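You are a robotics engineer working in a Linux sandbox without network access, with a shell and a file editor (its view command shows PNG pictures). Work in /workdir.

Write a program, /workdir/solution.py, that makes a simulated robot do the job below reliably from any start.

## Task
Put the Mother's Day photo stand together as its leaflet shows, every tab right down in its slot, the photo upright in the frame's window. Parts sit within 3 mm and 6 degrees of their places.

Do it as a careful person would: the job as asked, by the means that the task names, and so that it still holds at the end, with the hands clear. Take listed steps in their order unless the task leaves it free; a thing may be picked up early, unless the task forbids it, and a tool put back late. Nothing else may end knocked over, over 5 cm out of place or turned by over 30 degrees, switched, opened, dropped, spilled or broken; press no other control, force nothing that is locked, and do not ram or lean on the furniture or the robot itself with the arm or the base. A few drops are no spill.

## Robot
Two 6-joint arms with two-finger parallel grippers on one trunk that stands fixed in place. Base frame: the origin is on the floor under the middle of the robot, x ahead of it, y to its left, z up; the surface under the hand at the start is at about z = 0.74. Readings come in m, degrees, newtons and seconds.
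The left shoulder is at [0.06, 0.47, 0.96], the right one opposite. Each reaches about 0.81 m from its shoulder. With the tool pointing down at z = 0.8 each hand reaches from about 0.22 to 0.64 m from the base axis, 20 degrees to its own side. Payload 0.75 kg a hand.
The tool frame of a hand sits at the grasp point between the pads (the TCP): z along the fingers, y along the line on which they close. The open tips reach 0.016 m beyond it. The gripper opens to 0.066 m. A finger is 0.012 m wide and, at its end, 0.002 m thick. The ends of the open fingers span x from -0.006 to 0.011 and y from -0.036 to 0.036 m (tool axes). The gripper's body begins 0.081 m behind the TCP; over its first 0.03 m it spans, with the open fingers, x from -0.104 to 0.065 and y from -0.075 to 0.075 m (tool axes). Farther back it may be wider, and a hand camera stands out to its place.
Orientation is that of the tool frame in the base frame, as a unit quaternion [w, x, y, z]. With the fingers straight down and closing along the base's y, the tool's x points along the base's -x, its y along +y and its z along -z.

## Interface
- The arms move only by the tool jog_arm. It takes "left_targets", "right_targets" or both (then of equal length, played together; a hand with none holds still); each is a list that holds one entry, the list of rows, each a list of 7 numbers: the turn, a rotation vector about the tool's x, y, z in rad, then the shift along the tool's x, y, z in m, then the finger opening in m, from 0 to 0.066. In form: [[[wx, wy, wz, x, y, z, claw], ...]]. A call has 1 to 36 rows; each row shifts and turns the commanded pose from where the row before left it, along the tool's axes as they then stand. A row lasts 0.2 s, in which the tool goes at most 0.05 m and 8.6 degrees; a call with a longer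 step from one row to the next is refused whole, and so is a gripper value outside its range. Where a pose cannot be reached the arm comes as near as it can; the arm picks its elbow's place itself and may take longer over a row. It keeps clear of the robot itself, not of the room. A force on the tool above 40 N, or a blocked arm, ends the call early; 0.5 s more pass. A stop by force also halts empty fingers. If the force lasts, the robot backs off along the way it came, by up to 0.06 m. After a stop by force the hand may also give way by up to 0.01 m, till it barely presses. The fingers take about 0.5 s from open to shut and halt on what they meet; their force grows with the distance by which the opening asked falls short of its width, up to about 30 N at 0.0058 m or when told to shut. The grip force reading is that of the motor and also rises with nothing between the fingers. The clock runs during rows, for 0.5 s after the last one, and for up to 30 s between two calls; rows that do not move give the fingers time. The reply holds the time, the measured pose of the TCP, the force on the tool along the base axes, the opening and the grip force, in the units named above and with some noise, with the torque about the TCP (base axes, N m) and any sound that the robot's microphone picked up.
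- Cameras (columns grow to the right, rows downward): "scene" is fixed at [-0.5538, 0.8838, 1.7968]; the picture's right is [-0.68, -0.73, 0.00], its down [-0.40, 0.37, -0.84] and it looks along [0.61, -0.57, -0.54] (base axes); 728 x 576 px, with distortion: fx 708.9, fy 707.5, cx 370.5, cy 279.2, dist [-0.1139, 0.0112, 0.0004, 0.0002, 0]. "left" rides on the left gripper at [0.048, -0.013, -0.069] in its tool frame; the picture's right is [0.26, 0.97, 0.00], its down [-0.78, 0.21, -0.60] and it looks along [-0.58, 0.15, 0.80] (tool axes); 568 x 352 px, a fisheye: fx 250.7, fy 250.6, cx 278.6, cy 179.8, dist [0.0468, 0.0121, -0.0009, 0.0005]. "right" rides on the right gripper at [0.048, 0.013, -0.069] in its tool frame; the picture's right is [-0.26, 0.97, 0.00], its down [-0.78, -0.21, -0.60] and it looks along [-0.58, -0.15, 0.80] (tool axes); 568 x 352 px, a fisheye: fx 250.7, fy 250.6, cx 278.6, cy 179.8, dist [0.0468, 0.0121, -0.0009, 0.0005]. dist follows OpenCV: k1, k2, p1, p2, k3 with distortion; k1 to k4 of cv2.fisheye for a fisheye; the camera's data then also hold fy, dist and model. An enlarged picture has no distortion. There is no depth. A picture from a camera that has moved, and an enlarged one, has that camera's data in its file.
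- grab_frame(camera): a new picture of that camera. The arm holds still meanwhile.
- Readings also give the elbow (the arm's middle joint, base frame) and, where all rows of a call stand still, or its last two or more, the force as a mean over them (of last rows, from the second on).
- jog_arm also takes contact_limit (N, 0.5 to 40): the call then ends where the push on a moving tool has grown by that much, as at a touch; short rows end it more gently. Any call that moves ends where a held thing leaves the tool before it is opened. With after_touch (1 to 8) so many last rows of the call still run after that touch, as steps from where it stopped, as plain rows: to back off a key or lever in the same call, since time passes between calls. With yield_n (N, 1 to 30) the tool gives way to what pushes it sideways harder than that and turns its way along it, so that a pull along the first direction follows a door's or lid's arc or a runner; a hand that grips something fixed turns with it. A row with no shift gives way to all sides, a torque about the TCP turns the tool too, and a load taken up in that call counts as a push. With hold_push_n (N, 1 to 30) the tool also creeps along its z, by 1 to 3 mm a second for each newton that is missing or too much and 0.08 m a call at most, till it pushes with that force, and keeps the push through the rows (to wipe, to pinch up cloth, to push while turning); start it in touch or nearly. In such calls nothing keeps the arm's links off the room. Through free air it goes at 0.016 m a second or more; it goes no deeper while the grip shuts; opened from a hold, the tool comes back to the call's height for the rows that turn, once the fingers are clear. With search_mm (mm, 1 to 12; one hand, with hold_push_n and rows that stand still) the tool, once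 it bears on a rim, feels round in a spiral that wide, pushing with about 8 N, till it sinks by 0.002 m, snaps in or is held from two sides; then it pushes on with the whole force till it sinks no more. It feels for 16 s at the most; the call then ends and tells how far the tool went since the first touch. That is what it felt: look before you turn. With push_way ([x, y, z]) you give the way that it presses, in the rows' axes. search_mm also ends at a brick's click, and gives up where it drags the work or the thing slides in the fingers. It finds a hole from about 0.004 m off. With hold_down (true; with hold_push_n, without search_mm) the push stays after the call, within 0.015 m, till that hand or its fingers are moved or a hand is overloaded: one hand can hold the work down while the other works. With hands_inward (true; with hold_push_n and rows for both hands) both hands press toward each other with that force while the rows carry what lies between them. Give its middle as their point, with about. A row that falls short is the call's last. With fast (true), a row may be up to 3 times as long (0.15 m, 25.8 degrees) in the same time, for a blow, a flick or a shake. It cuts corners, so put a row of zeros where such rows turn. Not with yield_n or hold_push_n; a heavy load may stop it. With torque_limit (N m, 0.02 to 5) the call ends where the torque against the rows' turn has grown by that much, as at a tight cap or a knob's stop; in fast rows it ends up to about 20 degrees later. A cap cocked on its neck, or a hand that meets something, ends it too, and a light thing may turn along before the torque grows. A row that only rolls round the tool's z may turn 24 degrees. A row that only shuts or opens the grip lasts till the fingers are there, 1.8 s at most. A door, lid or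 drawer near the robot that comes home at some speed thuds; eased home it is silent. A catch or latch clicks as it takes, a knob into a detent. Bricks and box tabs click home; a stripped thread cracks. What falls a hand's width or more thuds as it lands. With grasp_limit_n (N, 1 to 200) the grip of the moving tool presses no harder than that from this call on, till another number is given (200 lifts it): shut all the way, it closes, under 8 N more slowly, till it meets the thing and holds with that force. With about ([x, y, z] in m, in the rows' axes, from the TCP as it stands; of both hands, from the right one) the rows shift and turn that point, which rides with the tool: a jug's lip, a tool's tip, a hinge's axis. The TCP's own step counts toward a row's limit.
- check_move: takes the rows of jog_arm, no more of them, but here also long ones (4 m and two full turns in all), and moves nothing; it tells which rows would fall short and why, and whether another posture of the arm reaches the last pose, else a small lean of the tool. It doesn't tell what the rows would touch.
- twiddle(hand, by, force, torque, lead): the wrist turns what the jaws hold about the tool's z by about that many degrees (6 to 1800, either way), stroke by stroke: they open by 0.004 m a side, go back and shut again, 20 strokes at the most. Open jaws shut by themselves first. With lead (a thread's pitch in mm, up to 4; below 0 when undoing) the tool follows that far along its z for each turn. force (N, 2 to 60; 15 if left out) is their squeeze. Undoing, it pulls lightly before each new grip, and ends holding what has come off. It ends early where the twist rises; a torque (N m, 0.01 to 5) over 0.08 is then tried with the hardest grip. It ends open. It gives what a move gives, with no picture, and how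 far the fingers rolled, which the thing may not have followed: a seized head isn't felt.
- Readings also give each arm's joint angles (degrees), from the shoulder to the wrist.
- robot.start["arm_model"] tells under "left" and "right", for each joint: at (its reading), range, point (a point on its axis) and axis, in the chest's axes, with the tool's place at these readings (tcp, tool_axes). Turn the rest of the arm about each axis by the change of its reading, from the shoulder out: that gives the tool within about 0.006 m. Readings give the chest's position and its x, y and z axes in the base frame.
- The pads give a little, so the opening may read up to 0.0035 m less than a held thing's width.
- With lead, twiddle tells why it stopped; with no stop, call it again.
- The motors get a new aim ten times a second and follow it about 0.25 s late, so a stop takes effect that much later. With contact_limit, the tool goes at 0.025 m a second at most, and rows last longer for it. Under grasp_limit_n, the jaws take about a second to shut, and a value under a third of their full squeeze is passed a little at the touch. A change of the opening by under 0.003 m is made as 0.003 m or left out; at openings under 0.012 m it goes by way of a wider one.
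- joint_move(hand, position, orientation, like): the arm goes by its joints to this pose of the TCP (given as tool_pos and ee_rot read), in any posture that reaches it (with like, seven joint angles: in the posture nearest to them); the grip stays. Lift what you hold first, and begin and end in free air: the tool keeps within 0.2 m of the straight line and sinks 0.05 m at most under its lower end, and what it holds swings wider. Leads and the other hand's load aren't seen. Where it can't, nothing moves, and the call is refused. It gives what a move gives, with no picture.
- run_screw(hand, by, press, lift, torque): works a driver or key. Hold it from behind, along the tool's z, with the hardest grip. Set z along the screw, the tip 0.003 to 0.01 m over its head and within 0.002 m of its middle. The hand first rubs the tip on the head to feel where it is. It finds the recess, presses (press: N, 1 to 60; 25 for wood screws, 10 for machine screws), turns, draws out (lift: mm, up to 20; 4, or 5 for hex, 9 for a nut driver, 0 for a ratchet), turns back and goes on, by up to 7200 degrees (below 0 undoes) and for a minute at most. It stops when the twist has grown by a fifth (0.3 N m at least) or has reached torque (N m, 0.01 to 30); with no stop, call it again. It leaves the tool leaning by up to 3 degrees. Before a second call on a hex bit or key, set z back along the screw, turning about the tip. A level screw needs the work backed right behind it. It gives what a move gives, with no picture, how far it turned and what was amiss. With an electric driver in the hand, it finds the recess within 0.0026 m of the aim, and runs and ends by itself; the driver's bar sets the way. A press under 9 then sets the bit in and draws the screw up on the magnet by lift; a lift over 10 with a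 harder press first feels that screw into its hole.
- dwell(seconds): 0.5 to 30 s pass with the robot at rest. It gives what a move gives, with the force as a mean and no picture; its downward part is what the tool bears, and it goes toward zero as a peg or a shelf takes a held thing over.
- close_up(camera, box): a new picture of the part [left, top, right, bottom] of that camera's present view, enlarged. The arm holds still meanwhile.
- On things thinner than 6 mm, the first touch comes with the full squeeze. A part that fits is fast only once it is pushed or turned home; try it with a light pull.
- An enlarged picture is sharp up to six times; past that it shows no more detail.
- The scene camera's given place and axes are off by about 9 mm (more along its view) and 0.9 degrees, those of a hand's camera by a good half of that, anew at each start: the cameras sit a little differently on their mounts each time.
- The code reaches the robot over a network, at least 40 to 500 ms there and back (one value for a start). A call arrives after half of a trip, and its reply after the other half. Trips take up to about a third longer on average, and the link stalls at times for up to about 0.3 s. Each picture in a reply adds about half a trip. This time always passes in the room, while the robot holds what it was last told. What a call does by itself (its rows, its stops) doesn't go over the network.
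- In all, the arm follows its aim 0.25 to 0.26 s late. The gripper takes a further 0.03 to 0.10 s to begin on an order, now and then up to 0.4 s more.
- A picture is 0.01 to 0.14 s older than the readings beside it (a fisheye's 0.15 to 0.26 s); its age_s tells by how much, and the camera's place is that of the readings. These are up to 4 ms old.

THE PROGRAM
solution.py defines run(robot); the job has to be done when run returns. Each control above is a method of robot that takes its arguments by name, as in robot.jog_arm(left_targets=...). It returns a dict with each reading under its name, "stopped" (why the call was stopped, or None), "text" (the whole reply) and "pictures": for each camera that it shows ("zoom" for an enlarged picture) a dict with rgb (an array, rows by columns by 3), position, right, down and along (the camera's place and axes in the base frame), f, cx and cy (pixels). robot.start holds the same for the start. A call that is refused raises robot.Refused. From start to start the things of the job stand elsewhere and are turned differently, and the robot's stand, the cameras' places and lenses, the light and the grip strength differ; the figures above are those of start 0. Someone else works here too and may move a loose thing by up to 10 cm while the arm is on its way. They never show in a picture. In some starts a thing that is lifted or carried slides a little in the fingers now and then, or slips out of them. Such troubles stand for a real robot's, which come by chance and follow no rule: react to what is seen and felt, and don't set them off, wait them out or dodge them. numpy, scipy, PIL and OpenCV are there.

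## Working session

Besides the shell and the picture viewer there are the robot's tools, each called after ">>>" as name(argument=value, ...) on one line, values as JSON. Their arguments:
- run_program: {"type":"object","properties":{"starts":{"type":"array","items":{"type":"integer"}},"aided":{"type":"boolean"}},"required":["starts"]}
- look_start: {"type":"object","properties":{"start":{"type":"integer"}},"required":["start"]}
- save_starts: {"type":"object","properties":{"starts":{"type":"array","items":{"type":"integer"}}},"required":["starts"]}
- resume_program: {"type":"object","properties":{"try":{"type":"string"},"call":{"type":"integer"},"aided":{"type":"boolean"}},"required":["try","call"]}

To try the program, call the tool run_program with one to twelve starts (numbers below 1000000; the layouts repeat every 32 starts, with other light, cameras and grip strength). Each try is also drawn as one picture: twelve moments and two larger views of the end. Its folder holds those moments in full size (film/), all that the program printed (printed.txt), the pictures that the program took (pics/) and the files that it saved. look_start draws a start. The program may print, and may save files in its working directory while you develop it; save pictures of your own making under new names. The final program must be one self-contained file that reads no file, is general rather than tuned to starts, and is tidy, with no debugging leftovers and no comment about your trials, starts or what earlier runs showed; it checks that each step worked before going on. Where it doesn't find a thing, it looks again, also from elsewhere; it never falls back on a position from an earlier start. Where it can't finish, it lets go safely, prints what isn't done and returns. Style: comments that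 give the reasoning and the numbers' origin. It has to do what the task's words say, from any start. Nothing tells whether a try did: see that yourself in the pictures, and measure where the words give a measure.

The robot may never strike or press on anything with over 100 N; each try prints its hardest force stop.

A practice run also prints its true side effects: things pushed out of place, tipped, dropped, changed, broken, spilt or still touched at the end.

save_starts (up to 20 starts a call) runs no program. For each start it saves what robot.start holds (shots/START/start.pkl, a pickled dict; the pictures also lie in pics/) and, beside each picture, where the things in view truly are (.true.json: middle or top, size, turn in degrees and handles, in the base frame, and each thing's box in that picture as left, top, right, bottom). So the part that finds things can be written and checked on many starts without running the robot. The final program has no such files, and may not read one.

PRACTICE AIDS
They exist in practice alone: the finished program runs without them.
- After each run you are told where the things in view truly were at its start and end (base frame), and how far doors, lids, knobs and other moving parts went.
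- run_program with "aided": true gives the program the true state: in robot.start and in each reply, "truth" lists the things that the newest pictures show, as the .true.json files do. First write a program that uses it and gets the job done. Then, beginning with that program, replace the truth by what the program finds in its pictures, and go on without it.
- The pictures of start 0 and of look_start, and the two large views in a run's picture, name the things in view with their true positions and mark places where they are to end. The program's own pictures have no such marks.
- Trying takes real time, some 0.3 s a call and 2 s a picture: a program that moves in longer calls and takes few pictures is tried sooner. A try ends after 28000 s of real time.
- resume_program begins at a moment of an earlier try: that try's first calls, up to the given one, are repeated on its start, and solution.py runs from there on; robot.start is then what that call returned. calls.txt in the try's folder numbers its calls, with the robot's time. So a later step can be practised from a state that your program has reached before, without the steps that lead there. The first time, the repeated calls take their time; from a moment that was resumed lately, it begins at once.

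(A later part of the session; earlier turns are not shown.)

```bash
cd /workdir && cat src/p7_job.py
```

```text
# ---------------------------------------------------------------- the job

class Carry:
    """Does one leg of a plan."""

    def __init__(self, bench, part, leg):
        self.bench, self.part, self.kind, self.leg = bench, part, part.kind, leg
        self.arm, self.watcher = leg.arm, bench.other(leg.arm)
        self.source = part.socket or Socket(MAT, part.pose)
        self.head_for(leg.socket, leg.end)

    def head_for(self, socket, station):
        self.socket, self.station, self.turn = socket, station, station.turn @ inv(self.leg.start.turn)
        self.depth, self.watching = min(self.kind.carry, socket.depth), False

    def do(self):
        self.approach()
        try:
            self.grasp()
            self.arm.glide(shift(Z * self.kind.rise) @ self.arm.tool, step=0.004)
            self.put()
        except Trouble as trouble:
            note('BACK OUT', trouble)  #D
            self.back_out()
            raise

    def approach(self):
        bench, part, arm, start = self.bench, self.part, self.arm, self.leg.start
        bench.park(self.watcher)
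        arm.drive.set_fingers(start.opening)
        bench.go_to(arm, shift(start.away) @ part.pose @ start.turn @ self.leg.grip.tool)
        seen = bench.measure(part, [bench.look(arm)], spread(1.5, 0.3) if part.socket else level_spread(3, 2))
        # From here the fingers hide much of it, so the doubt is acted on only once.
        part.doubted, part.socket = seen is False and not part.doubted, None
        if part.doubted:
            raise Trouble(f'the {part.name} is not where it was')

    def descend(self):
        part, arm, start, grip = self.part, self.arm, self.leg.start, self.leg.grip
        for share in (0.7, 0.4, 0):  # each stage teaches the drive its lags for the next
            arm.glide(shift(start.away * share) @ part.pose @ start.turn @ grip.tool)
        note('pick', step_of(inv(part.pose @ start.turn @ grip.tool) @ arm.tool) / UNITS)  #D

    def grasp(self):
        part, arm, start, grip = self.part, self.arm, self.leg.start, self.leg.grip
        self.descend()
        self.shut()
        # The pads centre and square the part; only its turn and shift along them stay.
        tip = start.turn @ grip.tool @ shift(FINGERTIP)
        off = step_of(inv(arm.tool @ shift(FINGERTIP)) @ part.pose @ tip) * (0, 1, 0, 1, 0, 1)
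        arm.held, arm.hold = part, shift(FINGERTIP) @ motion(off) @ inv(tip)

    def shut(self):
        """Paper is spoilt by about 7 N, which even a limit on the grip's force would pass at the touch. But after
        their least step, 3 mm, to just a bloom's width, the fingers settle on it with 1 to 2 N. Where they stop
        short of it, the step is made again."""
        drive, grip = self.arm.drive, self.leg.grip
        for attempt in range(12 if grip.light else 1):
            if grip.light:
                drive.set_fingers(grip.shut + (3.1 + attempt // 2 % 3 * 0.2) * MM, 1)
                before = drive.width  #D
            drive.set_fingers(grip.shut)
            note('shut', before / MM if grip.light else '', drive.width / MM, grip.width / MM, drive.squeeze)  #D
            if self.holding():
                return
        raise Trouble(f'the {self.part.name} is not between the fingers')

    def holding(self):
        """Empty fingers either meet, or get to the opening asked and then press on nothing."""
        drive, grip = self.arm.drive, self.leg.grip
        pressing = drive.width < grip.shut - MM if grip.light else drive.squeeze > 1.2
        return (pressing and max(grip.width - 6 * MM, 0.5 * MM) < drive.width < grip.width + 2.5 * MM
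                and 'left the tool' not in drive.reply['text'])

    def aim(self, sunk, aside=0.0, lean=0.0):
        """The tool's pose that has the part so deep in the socket."""
        return shift(-X * aside) @ self.socket.pose(sunk) @ pose(rot(X * lean)) @ self.turn @ inv(self.arm.hold)

    def miss(self):
        """The part's turn and shift from where it is about to go in."""
        if self.arm.held:
            self.part.put(self.arm.tool @ self.arm.hold)
        return step_of(inv(self.socket.pose()) @ self.part.pose @ inv(self.turn))

    def sunk(self):
        return -self.miss()[5]

    def views(self, count):
        """The watcher's views of the part's lower end and of the socket, each from another side."""
        bench, part, arm, mouth, views = self.bench, self.part, self.arm, self.socket.pose(), []
        self.miss()
        end = part.shape.dots[part.shape.dots[:, 2] < 0.012]
        end = end[::len(end) // 20 + 1]
        shown = np.r_[apply(part.pose, part.shape.corners.clip(None, (1, 1, 0.075))),
                      mouth[:3, 3] + np.r_[np.eye(3), -np.eye(3)] * 0.025]
        for _ in range(count):
            if views or not self.watching:
                last = self.aim(self.depth)
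                ahead = [body for tool in (shift(self.station.away) @ last, last) for body in arm.bodies(arm.reach(tool))]
                bench.watch(self.watcher, [apply(part.pose, end), apply(mouth, end * (1, 1, 0))], ahead, views)
                self.watching = True
            views.append(bench.look(self.watcher, shown))
        note('views', *[((view.pose - mouth)[:3, 3] / MM).round() for view in views])  #D
        return views

    def sight(self, count):
        """Measures the part against what it goes into, and tells whether both were seen."""
        bench, part, arm, host = self.bench, self.part, self.arm, self.socket.host
        views = self.views(count)
        close = [View(view.pictures[1:], view.pose, view.robot_parts) for view in views]
        seen = host is MAT or bench.measure(bench.base, views, level_spread(1.5, 3))
        if host not in (MAT, bench.base):
            seen = bench.measure(host, views, spread(1, 0.4))
        for view in close:  # makes each close-up true right at the socket
            bench.find_camera(view, BOARD if host is MAT else [host], spread(0.03, 0.3))
        if arm.held:
            sway = 1.5 if self.kind.round else 0.5  # flat faces square a part in the pads
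            doubt = spread(np.array([sway, 3, sway]), np.array([2, 0.7, 2]))
            found = any(bench.measure(part, close, doubt * wider, arm.tool @ shift(FINGERTIP)) for wider in (1, 8))
            arm.hold = inv(arm.tool) @ part.pose
        else:
            found = bench.measure(part, close, spread(1.5, np.array([0.4, 0.4, 2])))
        note('seen', seen, found, self.miss() / UNITS)  #D
        return seen and found

    def sink(self, depth, stride=0.0035):
        """Lowers the part stride by stride, as long as it follows. The soft joints then press with no more than
        1 to 2 N for each mm of the stride."""
        while (sunk := self.sunk()) < depth:
            # Pushing it sideways would only drag the base.
            by = self.socket.pose()[:3, :3] @ [*self.miss()[3:5], -min(sunk + stride, depth + 0.004)]
            aim = shift(by) @ self.aim(0)
            self.arm.glide(aim, step=max(stride / 12, 0.0015), touching=True)
            note('  sink', self.miss() / UNITS, self.arm.drive.force)  #D
            if self.sunk() < sunk + MM and self.kind is PLANTER:
                # Its foot is a step narrower; rubbed round, it drops off that step.
                rounds = [shift([*way, 0]) @ aim for radius in (1, 2) for way in circle(radius * MM, 7)]
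                self.arm.drive.follow(self.arm.reach(np.array(rounds + [aim])), None)
                note('  rub', self.miss() / UNITS, self.arm.drive.force)  #D
            if self.sunk() < sunk + MM:
                return False
        return True

    def peck(self):
        """Tries the socket once. The hand lands some 0.6 mm off, anew each time, and a slot has 0.2 mm of play, so
        this takes a few goes."""
        # A wide tab goes in by one corner first, which then turns the rest into line.
        arm, lean = self.arm, 1.2 * DEG * (self.kind in (FRAME, PHOTO, CREST))
        arm.glide(self.aim(-0.004, lean=lean), step=0.002)
        near = self.miss()  #D
        arm.glide(self.aim(0.003, lean=lean), step=0.0015, touching=True)
        note('near', near[3:] / MM, 'peck', self.miss() / UNITS, arm.drive.force)  #D
        inside = self.sunk() > 0.5 * MM and self.sink(0.004)
        if inside and self.kind.round:  # it may have given way in the fingers instead
            inside = self.sight(1) and self.sunk() > 0.002 and norm(self.miss()[3:5]) < 0.003
        if not inside:
            arm.glide(shift(Z * (0.004 + max(self.sunk(), 0))) @ arm.tool, self.aim(-0.010), step=0.004)
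        return inside

    def put(self):
        part, arm = self.part, self.arm
        self.bench.go_to(arm, self.aim(-0.025, 2 * self.kind.aside))
        arm.glide(self.aim(-0.012, self.kind.aside / 2), step=0.004)
        if self.depth:
            self.insert()
        else:
            arm.glide(self.aim(-0.004), step=0.002)
            arm.glide(self.aim(0), step=0.002, touching=True)
        self.release()
        part.put(self.socket.seat @ self.turn)
        part.visited.append(self.socket)
        if self.depth and self.sight(1):
            part.settle()

    def insert(self):
        for attempt in range(20):
            if not self.holding():
                raise Trouble(f'the {self.part.name} has left the fingers')
            if (attempt % 2 == 0 or self.kind.round) and not any(self.sight(2) for _ in range(3)):
                raise Trouble(f'the {self.part.name} or its place is not to be seen')
            if self.peck():
                self.sink(self.depth - MM, 0.1)
                note('IN', self.part.name, attempt + 1)  #D
                return
        raise Trouble(f'the {self.part.name} does not go in')

    def release(self):
        arm = self.arm
        arm.drive.relax()
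        arm.drive.set_fingers(self.station.opening)
        arm.held = None
        arm.glide(shift(self.station.away) @ arm.tool, step=0.004)

    def back_out(self):
        """After trouble: puts the part back if it is still in the fingers, and gets the open hand clear."""
        arm = self.arm
        if arm.held and self.holding():
            if norm(self.miss()[3:5]) < 0.03 and self.sunk() > -0.02:
                arm.glide(shift(Z * (0.025 + self.sunk())) @ arm.tool, step=0.004)
            self.head_for(self.source, self.leg.start)
            self.put()
        else:
            self.miss()
            self.station = self.leg.start
            self.release()


class Slide(Carry):
    """A leg on which the part stays on the table."""

    def ends(self):
        return [at @ station.turn @ self.leg.grip.tool
                for at, station in ((self.part.pose, self.leg.start), (self.socket.seat, self.leg.end))]

    def do(self):
        self.leg.start.opening = self.leg.end.opening = self.leg.grip.width + 5 * MM
        self.approach()
        try:
            self.descend()
            if self.kind not in BY_THE_STEM:
                self.shut()
            self.arm.glide(self.ends()[1], step=0.003, touching=True)
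            self.part.put(self.socket.seat)
        finally:
            self.release()
            self.bench.locate(self.part)


class Job(Bench):
    """Chooses the moves and puts them in order."""

    def plan(self, part):
        obstacles = self.things(part)
        return Plan(part, stops_for(part, self.parts, obstacles), self.arms, obstacles)

    def plan_ahead(self, part, wait=False):
        """A plan for a part whose turn is still to come. Either it is set aside now, or it is left to `wait` till
        the parts before it stand, which may then be some mm off."""
        turn, twins = self.parts.index(part), kit()
        for index, (twin, real) in enumerate(zip(twins, self.parts)):
            twin.put(twin.home.seat if 0 < index < turn else real.pose)
            twin.known = index != turn and (real.known or index < turn)
        later = BOARD + self.room + [twin for twin in twins if twin.known]
        off = [Body(twin.name, twin.shape, spot(6, y, 0) @ twin.pose) for twin in twins[1:turn] for y in (-6, 6)]
        first = later + off if wait else self.things(part)
        return Plan(twins[turn], stops_for(part, twins, first + later), self.arms, first, later, direct=wait)

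    def slide(self, part, kind, goal, obstacles):
        """A way to slide the part to a pose with the grips of this kind, or None."""
        for leg in Plan(Part(part.name, kind, Socket(MAT, goal), Socket(MAT, part.pose)), [], self.arms, obstacles).legs:
            move = Slide(self, part, leg)
            path = leg.arm.true.joints(line(*move.ends(), step=0.004))
            if leeway(path).min() > 0 and np.abs(np.diff(path, axis=0)).max(initial=0) < 20 * DEG and all(
                    clearance(leg.arm.bodies(joints, leg.grip.width + 5 * MM), obstacles, MM) > 0 for joints in path):
                return move
        return None

    def nudge(self, part, planner):
        """A way to slide and turn a rose that can't be gripped as it lies, or None. Small moves are tried first."""
        start, obstacles, best = part.pose, self.things(part), (np.inf, None)
        bloom = shift(apply(start, Z * (part.shape.high[2] - 0.009)))

        def room(at):
            return clearance([Body(part.name, part.shape, shift(Z * 2 * MM) @ at)], obstacles, 0)

        for size in np.linspace(0.3, 1, 80) if part.kind in BY_THE_STEM else ():
            step = self.random.uniform(-size, size, 6) * (0, 0, 80 * DEG, 0.06, 0.06, 0)
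            step[3:] *= np.sign(step[3:] @ rot(step[:3] / 2) @ start[:3, 2])  # open fingers can't pull on the stem
            way = [bloom @ motion(step * share) @ inv(bloom) @ start for share in np.linspace(0, 1, 9)]
            if best[0] > 2 + 6 * size and min(map(room, way)) > room(start) - MM:
                part.put(way[-1])
                cost = planner(part).cost
                part.put(start)
                if cost < best[0] and (move := self.slide(part, BY_THE_STEM[part.kind], way[-1], obstacles)):
                    best = cost, move
                    note('NUDGE', part.name, cost, step / UNITS, move.arm.side, move.ends()[0][2, :3])  #D
        return best[1]

    def next_move(self, part, planner):
        plan = planner(part)
        note('PLAN', part.name, plan.cost, [(leg.arm.side, leg.grip.width, leg.grip.tool[:3, 2]) for leg in plan.legs])  #D
        return Carry(self, part, plan.legs[0]) if plan.legs else self.nudge(part, planner)

    def set_aside(self, part):
        """Moves a loose part into the open if the stand would be much in the way when its turn comes."""
        for _ in range(5):
            waiting = self.plan_ahead(part, wait=True).cost
            if waiting < 3 or self.plan_ahead(part).cost + 0.5 > waiting or not self.next_move(part, self.plan_ahead):
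                return
            note('ASIDE', part.name, waiting)  #D
            try:
                self.locate(part)
                if move := self.next_move(part, self.plan_ahead):
                    move.do()
            except Trouble as trouble:
                self.trouble = trouble
                note('TROUBLE', trouble)  #D

    def draw_base(self):
        """Slides the base 3 cm toward the right shoulder, by the rim of the planter's pocket."""
        base = self.base
        others = [body for body in self.things(base) if body.high[2] > (MAT_TOP + 1) * MM]
        toward = unit((self.arms[1].true.shoulder[:3, 3] - base.middle) * (1, 1, 0)) * 0.03
        goal = max((shift(rot(Z * angle * DEG) @ toward) @ base.pose for angle in (0, -20, 20, 40)),
                   key=lambda at: clearance([Body('base', base.shape, at)], others))
        floor = Body('floor', base.shape, shift(-Z * POCKET * MM) @ base.pose)
        if move := self.slide(base, BASE_RIM, goal, others + [floor]):
            move.do()

    def mount(self, part):
        """Brings a part home, leg by leg."""
        self.trouble = Trouble(f'the {part.name} does not sit right down')
        for _ in range(12):
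            try:
                if not part.socket:
                    self.locate(part)
                if part.socket is part.home:
                    return
                if move := self.next_move(part, self.plan):
                    move.do()
                elif part.kind is STRUT and norm(self.base.pose[:2, 3]) < 0.015:
                    self.draw_base()
                else:
                    raise Trouble(f'no grip was found that brings the {part.name} to its place')
            except Trouble as trouble:
                self.trouble = trouble
                note('TROUBLE', trouble)  #D
        raise self.trouble

    def assemble(self):
        self.find_room()
        for _ in range(2):
            if missing := [part for part in self.parts if not part.known]:
                self.find(missing, self.survey())
        for index, part in enumerate(self.parts[1:], 1):
            checkpoint(self)  #D
            for later in self.parts[index + 1:]:
                if later.known and not later.socket:
                    self.set_aside(later)
            self.mount(part)


def run(robot):
    job = Job(robot)
    try:
        job.assemble()
    except (Trouble, robot.Refused) as trouble:
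        print(f'Stopped, because {trouble}.')
    for arm in job.arms:
        try:
            job.park(arm)
        except (Trouble, robot.Refused) as trouble:
            print(f'Not drawn back, because {trouble}.')
    left = [part.name for part in job.parts[1:] if part.socket is not part.home]
    print(f"Not in place: {', '.join(left)}." if left else 'The photo stand is put together.')
```

```bash
cd /workdir && cat src/p2_kit.py
```

```text
# ---------------------------------------------------------------- the kit
# All sizes are the kit's own, in mm, measured in close-ups. The board's frame has its origin on the floor
# under the middle of the slotted base, x toward the leaflet and z up.

TABLE_TOP, MAT_TOP, RACK_TOP = 740, 749, 763
TAB, POCKET = 13, 6.5  # the depth of the slots, and of the pocket for the planter

# Middle and size, along x and y.
SLOTS = {
    'strut': (34, 55, 22.45, 7.2), 'frame': (8, 55, 10.95, 60.45), 'dress': (22, -60, 7.15, 26.45),
    'left': (-35, 93, 6.45, 16.45), 'middle': (-35, 56, 6.45, 16.45), 'right': (-35, 19, 6.45, 16.45),
    'planter': (-31, -87, 24.45, 54.45)}
RACKS = [(-5, -265, 30, 200), (70, -335, 60, 34), (85, -235, 34, 80), (85, 265, 34, 150), (0, 265, 30, 110),
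         (-85, 265, 30, 120)]


def slab(x, y, depth, width, zs, colour=None):
    return block(span(x, depth), span(y, width), zs, colour)


def spot(x, y, z):
    return shift(np.array([x, y, z]) * MM)


BOARD = [Body(name, shape, np.eye(4)) for name, shape in [
    ('mat', Shape(slab(-40, 0, 340, 760, (MAT_TOP - 0.02, MAT_TOP), 'mat'),
                  slab(-40, 0, 340, 760, (TABLE_TOP, MAT_TOP - 0.02), 'card'), pitch=5)),
    ('rack', Shape(slab(-90, -265, 26, 160, (MAT_TOP, 767), 'wood'), pitch=2.5)),
    *[('rack', Shape(slab(*plan, (MAT_TOP, RACK_TOP), 'wood'), pitch=2.5)) for plan in RACKS]]]
MAT = BOARD[0]
ROOM = [Body('table', Shape(block((-250, 590), (-640, 610), (710, TABLE_TOP), 'table'), pitch=500), np.eye(4)),
        Body('wall', Shape(block((-900, 590), (-740, -640), (0, 2000), 'unknown'), pitch=500, margin=10),
             np.eye(4))]

# An A3 sheet that leans on its stand; the origin is the middle of its lower edge.
LEAFLET = Shape(Solid([(x, y, z) for y in (-210, 210) for x, z in ((0, 0), (135, 265), (137, 265), (2, 0))], 'paper'),
                Solid([(x, y, z) for y in (-205, 205) for x, z in ((3, 0), (137, 260), (193, 0))], 'unknown'),
                pitch=8, margin=6)


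def tab(thickness, width, height, colour):
    """A tab with its end at z = 0. Its corners are cut off by 1.5 mm, but nothing leads it in across its thickness."""
    return plate(thickness, mirrored([(width / 2 - 1.5, 0), (width / 2, 1.5), (width / 2, height)]), colour)


def cutout(thickness, colour, *outlines, shoulder=TAB):
    """Flat convex pieces, with z counted from the shoulder above the tab."""
    return [plate(thickness, [(y, z + shoulder) for y, z in outline], colour) for outline in outlines]


def both_sides(outline):
    return [[(side * y, z) for y, z in outline] for side in (1, -1)]


class Grip:
    """The tool's pose in a part's frame, the part's width there, the opening to ask for, and how much worse than
    the best grip it is. A `light` one asks for no less than that width."""

    def __init__(self, tool, width, shut, cost):
        self.tool, self.width, self.shut, self.cost, self.light = tool, width, shut, cost, shut >= width


def grips(point, line, width, past, cost=0.0, shut=0.0):
    """The grips that close on a point along a line, the tips `past` mm beyond it, from all sides round that line."""
    found = []
    for angle, side in itertools.product(np.arange(-180, 180, 7.5), (1, -1)):
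        along = rot(line * angle * DEG) @ unit(line * line[2] - Z)
        turn = np.c_[np.cross(side * line, along), side * line, along]
        tool = pose(turn, (np.array(point) + along * past) * MM) @ shift(-FINGERTIP)
        found.append(Grip(tool, width * MM, shut * MM, cost + (angle / 100) ** 2))
    return found


class Kind:
    """A kind of part. Its frame has z up, as it stands at last, and the origin at the end that goes in first.

    carry: how far in the hand has to lead it, if less than all the way; turns: how many turns about z leave it
    the same; aside: how far before its place it is brought down; rests: how it lies on a table, as a turn in
    degrees and the origin's height."""

    def __init__(self, solids, holds=(), carry=TAB, turns=1, aside=0, rests=()):
        self.shape, self.carry, self.aside = Shape(*solids), carry * MM, aside * MM
        self.rise = self.carry + 0.025  # how far it goes straight up or down at its places
        self.turns = np.array([pose(rot(Z * 2 * np.pi * i / turns)) for i in range(turns)])
        self.round = turns > 2
        self.rests = [pose(rot(turn * DEG), Z * height * MM) for turn, height in rests]
        self.middle = (self.shape.low + self.shape.high) / 2
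        self.grips = sum(holds, [])[::min(turns, 2)]  # half a turn of the part does for half a turn of the hand


def rose(stem, colour, rest):
    """It is taken by the bloom, since on the thin stem the fingers would come with their full squeeze."""
    kind = Kind([lathe([(1.1, 0), (2, 2), (2, stem)], 'green', 10),
                 lathe([(2, stem), (9.1, stem + 4.3)], 'green'),
                 lathe([(8.2, stem + 4.3), (9.4, stem + 16), (3.5, stem + 18)], colour)],
                [grips((0, 0, stem + 11), Y, 18.5, past, cost, 19.3) for past, cost in ((4, 0), (2, 2))],
                carry=14, turns=24, rests=[rest])
    marks = kind.shape.marks
    kind.shape.marks = marks[marks[:, 0, 2] < (stem + 15.5) * MM]  # the petals' rim is too wavy to go by
    return kind


FINGERTIP = np.array([2.5, 0, 16]) * MM  # the middle of the fingers' ends, in the tool's frame

BASE = Kind(
    [slab(0, 0, 110, 250, (19.98, 20), 'mint'), slab(0, 0, 110, 250, (0, 19.98), 'flutes'),
     *[slab(*plan, (20 - (POCKET if name == 'planter' else TAB), 20)) for name, plan in SLOTS.items()]])
BASE_RIM = Kind(  # the strip in front of the planter's pocket
    [slab(-49.1, -87, 11.8, 54, (20 - POCKET, 20), 'mint')], [grips((-49.1, -87, 18), X, 11.8, 1)], carry=0)
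STRUT = Kind(
    [Solid([(x, y, z) for y in span(0, 6.7) for x, z in outline], 'card') for outline in (
        mirrored([(9.5, 0), (11, 1.5), (11, TAB)]), [(-20, TAB), (18, TAB), (18, 19), (-12, 98), (-20, 98)])],
    [grips((-5, 0, 48), Y, 6.7, 5), grips((-12, 0, 75), Y, 6.7, 5, 0.4), grips((-15, 0, 89), Y, 6.7, 4, 0.7)])
FRAME = Kind(
    [tab(10.5, 60, TAB, 'teal'), slab(0, 0, 10.5, 113, (TAB, TAB + 150), 'teal'),
     slab(-2.75, 0, 9, 68.5, (TAB + 23, TAB + 127)), slab(0, 0, 3.5, 80.7, (TAB + 14, TAB + 150))],
    [grips((0, y, TAB + 138), X, 10.5, 6, abs(y) / 30) for y in (0, -25, 25)], aside=10)
PHOTO = Kind(
    [tab(2.4, 80, 122, 'paper'), slab(-1.2, 0, 0.04, 73.2, (5, 117), 'unknown')],
    [grips((0, y, 108), X, 2.4, 6, abs(y) / 30) for y in (0, -25, 25)], carry=92)
CREST = Kind(
    [tab(3.05, 80, 11, 'card'), slab(0, 0, 10.5, 90, (11, 18), 'teal'),
     *cutout(6, 'red', *both_sides([(0, 7), (4.5, 7), *(circle(12, 24) + (11, 30))]), shoulder=11)],
    [grips((0, 0, 35), X, 6, 6), *[grips((0, y, 42), X, 6, 5, 0.6) for y in (15, -15)]], carry=11)
DRESS = Kind(
    [tab(6.7, 26, TAB, 'navy'), lathe([(3, TAB + 158), (3, TAB + 166), (1.8, TAB + 168)], 'wood', 12),
     *cutout(6.7, 'navy', *map(mirrored, (
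         [(23, 0), (23, 5), (6.5, 12)], [(6.5, 12), (6.5, 44)],
         [(33.4, 44), (33.3, 57), (31.3, 72), (27, 85), (20.5, 97.5), (12.7, 109)],
         [(12.7, 109), (13.2, 116)], [(13.2, 116), (16.7, 129), (17.7, 136)],
         [(17.7, 136), (22.2, 143), (15, 147.5), (7.3, 150)], [(7.3, 150), (7.3, 158)]))),
     *[slab(-4.8, 0, 3, width, span(TAB + z, 3.6), 'unknown') for width, z in ((60, 49), (24, 109))]],  # pearls
    [grips((0, 0, TAB + 75), X, 6.7, 6), grips((0, 0, TAB + 130), X, 6.7, 6, 0.6)])
HAT = Kind(
    [lathe([(21.5, 0), (21.5, 1.1), (11, 2.2)], 'straw', 32), lathe([(11, 2.2), (11, 6.2)], 'pink'),
     lathe([(10.6, 6.2), (10.2, 13), (7.8, 15.8)], 'straw')],
    [grips((0, 0, 11), Y, 21, 3.5, shut=16)], carry=10, turns=24, rests=[(0 * Y, 0)])  # about 13 N
LETTER_M = Kind(
    [tab(6, 16, TAB, 'gold'),
     *cutout(6, 'gold', mirrored([(16, 0), (16, 4)]), *both_sides([(9, 4), (16, 4), (16, 32), (9, 32)]),
             *both_sides([(0, 8.5), (9, 21), (9, 32), (8, 32), (0, 19.5)]))],
    [grips((0, 0, TAB + 20), Y, 32, 5), grips((0, 0, TAB + 27), Y, 32, 4, 0.3), grips((0, 0, TAB + 16), X, 6, 4, 0.2)])
LETTER_O = Kind(
    [tab(6, 16, TAB, 'gold'), *cutout(6, 'gold', mirrored([(16, 0), (16, 4)]), circle(15.25, 32) + (0, 17)),
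     *cutout(7, None, circle(1, 24) * (7.5, 8.5) + (0, 17))],
    [*[grips((0, 0, TAB + 17), rot(X * lean * DEG) @ Y, 30.5, 5) for lean in (0, -15, 15)],
     grips((0, 0, TAB + 29), X, 6, 5, 0.2)])
PLANTER = Kind(
    [slab(0, 0, 22.9, 52.9, (0, 1.5), 'box'), slab(0, 0, 24, 54, (1.5, 18), 'box'),
     slab(0, 0, 24, 54, (18, 23), 'pink'), slab(0, 0, 24, 54, (23, 27.98), 'box'),
     slab(0, 0, 24, 54, (27.98, 28), 'soil'), *[lathe([(2.3, 8), (2.3, 28)], None, 12, 0, y) for y in (-17, 0, 17)]],
    [grips((0, 0, 21), X, 24, 5, shut=19), grips((0, 0, 20), Y, 54, 5, 0.3, shut=49.5)],  # about 20 N
    carry=POCKET, turns=2, rests=[(0 * Y, 0), (90 * Y, 12)])
SHORT_ROSE = rose(34, 'pink', (86 * Y, 6.5))
TALL_ROSE = rose(56, 'red', (83 * Y, 1.5))
# The roses again, with places for fingers that stay open on both sides of the stem.
BY_THE_STEM = {kind: Kind(kind.shape.solids, [grips((0, 0, z), Y, 4, 2.5) for z in places], carry=0, turns=24)
               for kind, places in ((SHORT_ROSE, (24, 10)), (TALL_ROSE, (46, 30)))}


class Socket:
    """A place for a part: its pose in the host's frame when it is about to go in, and how far down it then goes."""

    def __init__(self, host, at, depth=0):
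        self.host, self.at, self.depth = host, at, depth * MM

    def pose(self, sunk=0.0):
        return self.host.pose @ shift(-Z * min(sunk, self.depth)) @ self.at

    @property
    def seat(self):
        return self.pose(self.depth)


class Part(Body):
    """A part of the kit. `home` is the socket that it belongs in, `visited` are all that it may be in, and `socket`
    is the one that it has been seen in. Unless it is `known`, its pose means nothing."""

    def __init__(self, name, kind, home, start=None):
        super().__init__(name, kind.shape, start.seat if start else np.eye(4))
        self.kind, self.home, self.socket, self.known = kind, home, start, bool(start)
        self.visited, self.doubted = [socket for socket in (home, start) if socket], False

    @property
    def middle(self):
        return apply(self.pose, self.kind.middle)

    def settle(self):
        """Notes which socket the part is in, by the task's own measure less a little for that of the cameras."""
        offs = [(socket, inv(socket.seat) @ self.pose) for socket in self.visited if socket.depth]
        self.socket = next((socket for socket, off in offs
                            if norm(off[:3, 3]) < 2.5 * MM and off[2, 2] > np.cos(5.5 * DEG)), None)


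def slot(base, name, yaw=0):
    return Socket(base, spot(*SLOTS[name][:2], 20) @ pose(rot(Z * yaw * DEG)), POCKET if name == 'planter' else TAB)


def rack(x, y, depth=TAB):
    return Socket(MAT, spot(x, y, RACK_TOP), depth)


def kit():
    """The parts in the leaflet's order. Those that come in a rack stand there as they will in the stand."""
    base = Part('base', BASE, None, Socket(MAT, spot(0, 0, MAT_TOP)))
    frame = Part('frame', FRAME, slot(base, 'frame'), rack(85, 265))
    dress = Part('dress form', DRESS, slot(base, 'dress'), rack(85, -235))
    planter = Part('planter', PLANTER, slot(base, 'planter'))
    return [base,
            Part('strut', STRUT, slot(base, 'strut'), rack(70, -335)),
            frame,
            Part('photo', PHOTO, Socket(frame, spot(0, 0, TAB + 150), 136), rack(0, 265, 14)),
            Part('heart crest', CREST, Socket(frame, spot(0, 0, TAB + 150), 11), rack(-85, 265, 11)),
            dress,
            Part('hat', HAT, Socket(dress, spot(0, 0, TAB + 168), 10)),
            # The O goes first: there is no room for fingers round it between the two Ms.
            Part('letter O', LETTER_O, slot(base, 'middle'), rack(-5, -330)),
            Part('left letter M', LETTER_M, slot(base, 'left'), rack(-5, -265)),
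            Part('right letter M', LETTER_M, slot(base, 'right'), rack(-5, -200)),
            planter,
            Part('first short rose', SHORT_ROSE, Socket(planter, spot(0, 17, 28), 20)),
            Part('second short rose', SHORT_ROSE, Socket(planter, spot(0, -17, 28), 20)),
            Part('tall rose', TALL_ROSE, Socket(planter, spot(0, 0, 28), 20))]
```

```bash
cd /workdir && cat src/z_dev.py src/x4.py src/x5.py g.py cr.py build.py n.sh
```

```text
# ---- development wrapper
import pickle, time, os, traceback
np.set_printoptions(precision=2, suppress=True, linewidth=200)
UNITS = np.r_[[DEG] * 3, [MM] * 3]
NOTES, LOG, STATE = [], [], {'pic': 0}
def note(*a):
    NOTES.append(f'[{len(LOG)}] ' + ' '.join(f'{x:.2f}' if isinstance(x, float) else str(x) for x in a))
class Rec:
    def __init__(s, robot): s.r, s.start, s.Refused = robot, robot.start, robot.Refused; s.see(robot.start)
    def see(s, r):
        for t in r.get('truth') or []:
            l = STATE.setdefault('truth', {}).setdefault(t['name'], [])
            if all(norm(np.subtract(t['centre'], u['centre'])) > .005 for u in l): l.append(t)
    def __getattr__(s, n):
        def f(**k):
            t0 = time.time(); r = getattr(s.r, n)(**k); o = dict(r); s.see(r); o['wall'] = time.time() - t0
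            o['pictures'] = {c: {a: b for a, b in v.items() if a != 'rgb'} for c, v in (r.get('pictures') or {}).items()}
            LOG.append((n, k, o))
            for v in (r.get('pictures') or {}).values(): v['id'] = len(LOG)
            return r
        return f
_pi = Picture.__init__
def _pinit(s, data): _pi(s, data); s.id = data.get('id', 0)
Picture.__init__ = _pinit
FITS = []
def _named(bodies): return [(b.name, SHAPES.index(b.shape), b.pose.copy()) for b in bodies]
SHAPES = [b.shape for b in BOARD + ROOM + kit()] + [LEAFLET, DECK, FINGER_END, FINGER_ROOT, PALM, FORE_LINK, UPPER_LINK]
_fi = Fit.__init__
def _finit(s, views, targets, others, frame, prior, *a, **k):
    rec = dict(call=len(LOG), views=[([(p.id, p.tint) for p in v.pictures], v.pose.copy(), _named(v.robot_parts)) for v in views],
               targets=_named(targets), others=_named([b for b in others if b not in targets]), frame=frame.copy(), prior=prior, a=a, k=k)
    _fi(s, views, targets, others, frame, prior, *a, **k)
    rec.update(share=s.share, count=s.count, step=s.step); FITS.append(rec)
    if targets[0] is BOARD[0]: note(f'   fit{len(FITS)-1} cam', s.share, s.count, s.step / UNITS)
    elif targets[0].name != 'leaflet': note(f'   fit{len(FITS)-1}', targets[0].name, s.share, s.count, s.step / UNITS)
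Fit.__init__ = _finit
MOVES = []
_fo = Drive.follow
def _follow(s, path, learn):
    q0 = s.joints; _fo(s, path, learn); MOVES.append(dict(call=len(LOG), side=s.side, learn=learn, q0=q0, path=np.array(path), q=s.joints, ways=s.ways, lags=s.lags.copy()))
Drive.follow = _follow
def use_truth(job):
    T = STATE.get('truth')
    if not T: return
    O = np.array(T['pocket frame'][0]['centre']) * [1, 1, 0] - [.085, .265, 0]; by = {p.name: p for p in job.parts}
    for n, l in {'little sun hat': ['hat'], 'matchbox planter': ['planter'], 'short paper rose': ['left short rose', 'right short rose'], 'tall paper rose': ['tall rose']}.items():
        for m, t in zip(l, T.get(n, [])[-len(l):]):
            kind = by[m].kind; y = t['yaw'] * DEG
            R = rot(Z * (y - np.pi / 2)) @ rot(Y * t['tilt'] * DEG) if 'rose' in n else rot(Z * (y + np.pi / 2)) @ rot(Y * t['tilt'] * DEG * (t['tilt'] > 60)) if kind is PLANTER else np.eye(3)
            by[m].put(pose(R, np.array(t['centre']) - O - R @ kind.middle)); by[m].known = True
def _shared(): return [STATE['robot']] + SHAPES + BOARD + ROOM + [p.kind for p in kit()]
def checkpoint(job):
    sh = _shared()
    class P(pickle.Pickler):
        def persistent_id(s, o):
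            if isinstance(o, type) and globals().get(o.__name__) is o: return o.__name__
            return next((i for i, x in enumerate(sh) if x is o), None)
    with open(f'state{len(LOG) + STATE.get("base", 0)}.pkl', 'wb') as f: P(f).dump(job)
    note('checkpoint', time.process_time())
_run = run
def run(robot):
    pickle.dump(robot.start, open('start.pkl', 'wb')); STATE['robot'] = Rec(robot); t0 = time.time()
    try: _run(STATE['robot'])
    except Exception: note(traceback.format_exc()); print(traceback.format_exc()[-120:])
    finally:
        open('notes.txt', 'w').write('\n'.join(NOTES) + '\n'); pickle.dump((LOG, FITS, MOVES), open('log.pkl', 'wb'))
        print(len(LOG), 'calls', int(time.time() - t0), 's, cpu', int(time.process_time()))

def _run(robot):
    seed = int(abs(robot.start['left_tool_pos'][0] * 1e4) + abs(robot.start['right_tool_pos'][1] * 1e4) + np.asarray(robot.start['pictures']['left']['rgb'], int).sum())
    job = Job(robot); job.find_room(); loose = [p for p in job.parts if not p.known]
    job.find(loose, job.survey()); checkpoint(job)
    MODES = ['S19.3', 'S18.9', 'S18.5']
    for n, part in enumerate(loose[:1:-1]):
        if not part.known: note('MISSING', part.name); continue
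        mode = MODES[(seed + n) % len(MODES)]
        grips = part.kind.grips
        part.kind.grips = [g for g in grips if (g.width < .01) == (mode == 'D')]
        part.home = Socket(MAT, part.pose); legs = job.plan(part).legs; part.kind.grips = grips
        if not legs: continue
        c = Carry(job, part, legs[0]); d = c.arm.drive; start = legs[0].start; grip = legs[0].grip
        def fing(w, rows=4, **k):
            try: d.set_fingers(w * MM, rows, **k); s = ''
            except Trouble: s = '!'
            return f"{d.width*1000:.1f}/{d.squeeze}{s}"
        try:
            part.doubted = True; c.approach()
            t0 = part.pose @ start.turn @ grip.tool; v = float(mode[1:])
            for share in (0.6, 0): c.arm.glide(shift(start.away * share) @ t0)
            for i in range(10):
                if d.width < (v + 6.2) * MM and not i: fing(28, 1)
                a = fing(v + 3.1, 1)
                note('CRUSH', mode, part.name, a.split('/')[0][1:] + '>' + fing(v, 3))
            try:
                c.arm.glide(shift(Z * .04) @ t0, step=.004); job.look(c.arm); n0 = len(LOG); f0 = d.squeeze
                c.arm.held, c.arm.hold = part, inv(t0) @ part.pose
                job.park(c.arm); d.read(robot.dwell(seconds=20)); job.look(c.arm); note('CRUSH', mode, part.name, f'p{n0}:{f0},p{len(LOG)}:{d.width*1000:.1f}/{d.squeeze}')
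                job.go_to(c.arm, shift(Z * .04) @ t0); c.arm.held = None; c.arm.glide(shift(Z * .002) @ t0, step=.004)
            except Trouble: note('CRUSH', mode, part.name, 'LOST'); c.arm.held = None
            fing(start.opening / MM, 2)
            print(part.name[:4], mode, (part.middle[:2] / MM).round(), end='; ')
            c.arm.glide(shift(Z * .03) @ c.arm.tool)
        except Trouble as t: note('TROUBLE', t)

_mount = Job.mount
def _m(s, part):
    n = len(LOG); STATE['limit'] = n + 330
    try: _mount(s, part); note('DONE', part.name, len(LOG) - n)
    except (Trouble, TimeoutError) as t:
        note('FAILED', part.name, t); print('FAILED', part.name)
        if part.name in ('frame', 'planter') or any(a.held for a in s.arms): raise Trouble('given up')
    finally: STATE['limit'] = 9999
Job.mount = _m
_loc = Job.locate
def _l(s, part):
    if len(LOG) > STATE.get('limit', 9999): raise TimeoutError('too long')
    _loc(s, part)
Job.locate = _l
import pickle,sys,glob
r,s=sys.argv[1].split('.'); a,b=map(int,sys.argv[2].split('-'))
log=pickle.load(open(glob.glob(f'runs/{int(r):03d}_*start{s}/log.pkl')[0],'rb'))[0]; t=None; out=[]
for i,(n,k,o) in enumerate(log,1):
    if a<=i<=b and n=='jog_arm':
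        h='left' if 'left_targets' in k else 'right'; rows=k[h+'_targets'][0]; mv=any(abs(x)>2e-4 for r in rows for x in r[:6])
        out.append(f"{i}{'m' if mv else ''}:{rows[-1][6]*1000:.1f}x{len(rows)}{'L%g'%k['grasp_limit_n'] if 'grasp_limit_n' in k else ''}>{o[h+'_width']*1000:.1f}/{o[h+'_grip_force']} {o['t']-t-.2*len(rows):.1f}s{'!' if o['stopped'] else ''}")
    t=o.get('t',t)
print(' | '.join(out))
import glob,sys,re,itertools
for d in sorted(glob.glob(f'runs/{sys.argv[1]}_*')):
    L=[l.split() for l in open(d+'/notes.txt') if 'CRUSH' in l]
    for k,g in itertools.groupby(L,lambda l:(l[2],l[3])): print(d[14:],*k,*[l[-1] for l in g])
import glob,sys,re
s=''.join(open(f).read() for f in sorted(glob.glob('/workdir/src/p[0-9]*.py')))
if 'final' in sys.argv: s=''.join(l for l in s.splitlines(True) if not l.rstrip().endswith('#D'))
else:
    s+=open('/workdir/src/z_dev.py').read()
    for f in sys.argv[1:]: s+=open(f).read()
compile(s,'solution.py','exec'); open('/workdir/solution.py','w').write(s); print(s.count('\n'),'lines')
#!/bin/bash
# n.sh RUN START [grep -v pattern]: compact notes
cat /workdir/runs/$(printf %03d $1)_*start$2/notes.txt | grep -vE "${3:-^$}" | sed 's/  */ /g;s/\[ /[/g;s/ \]/]/g;s/\b0\././g;s/array//g'
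```

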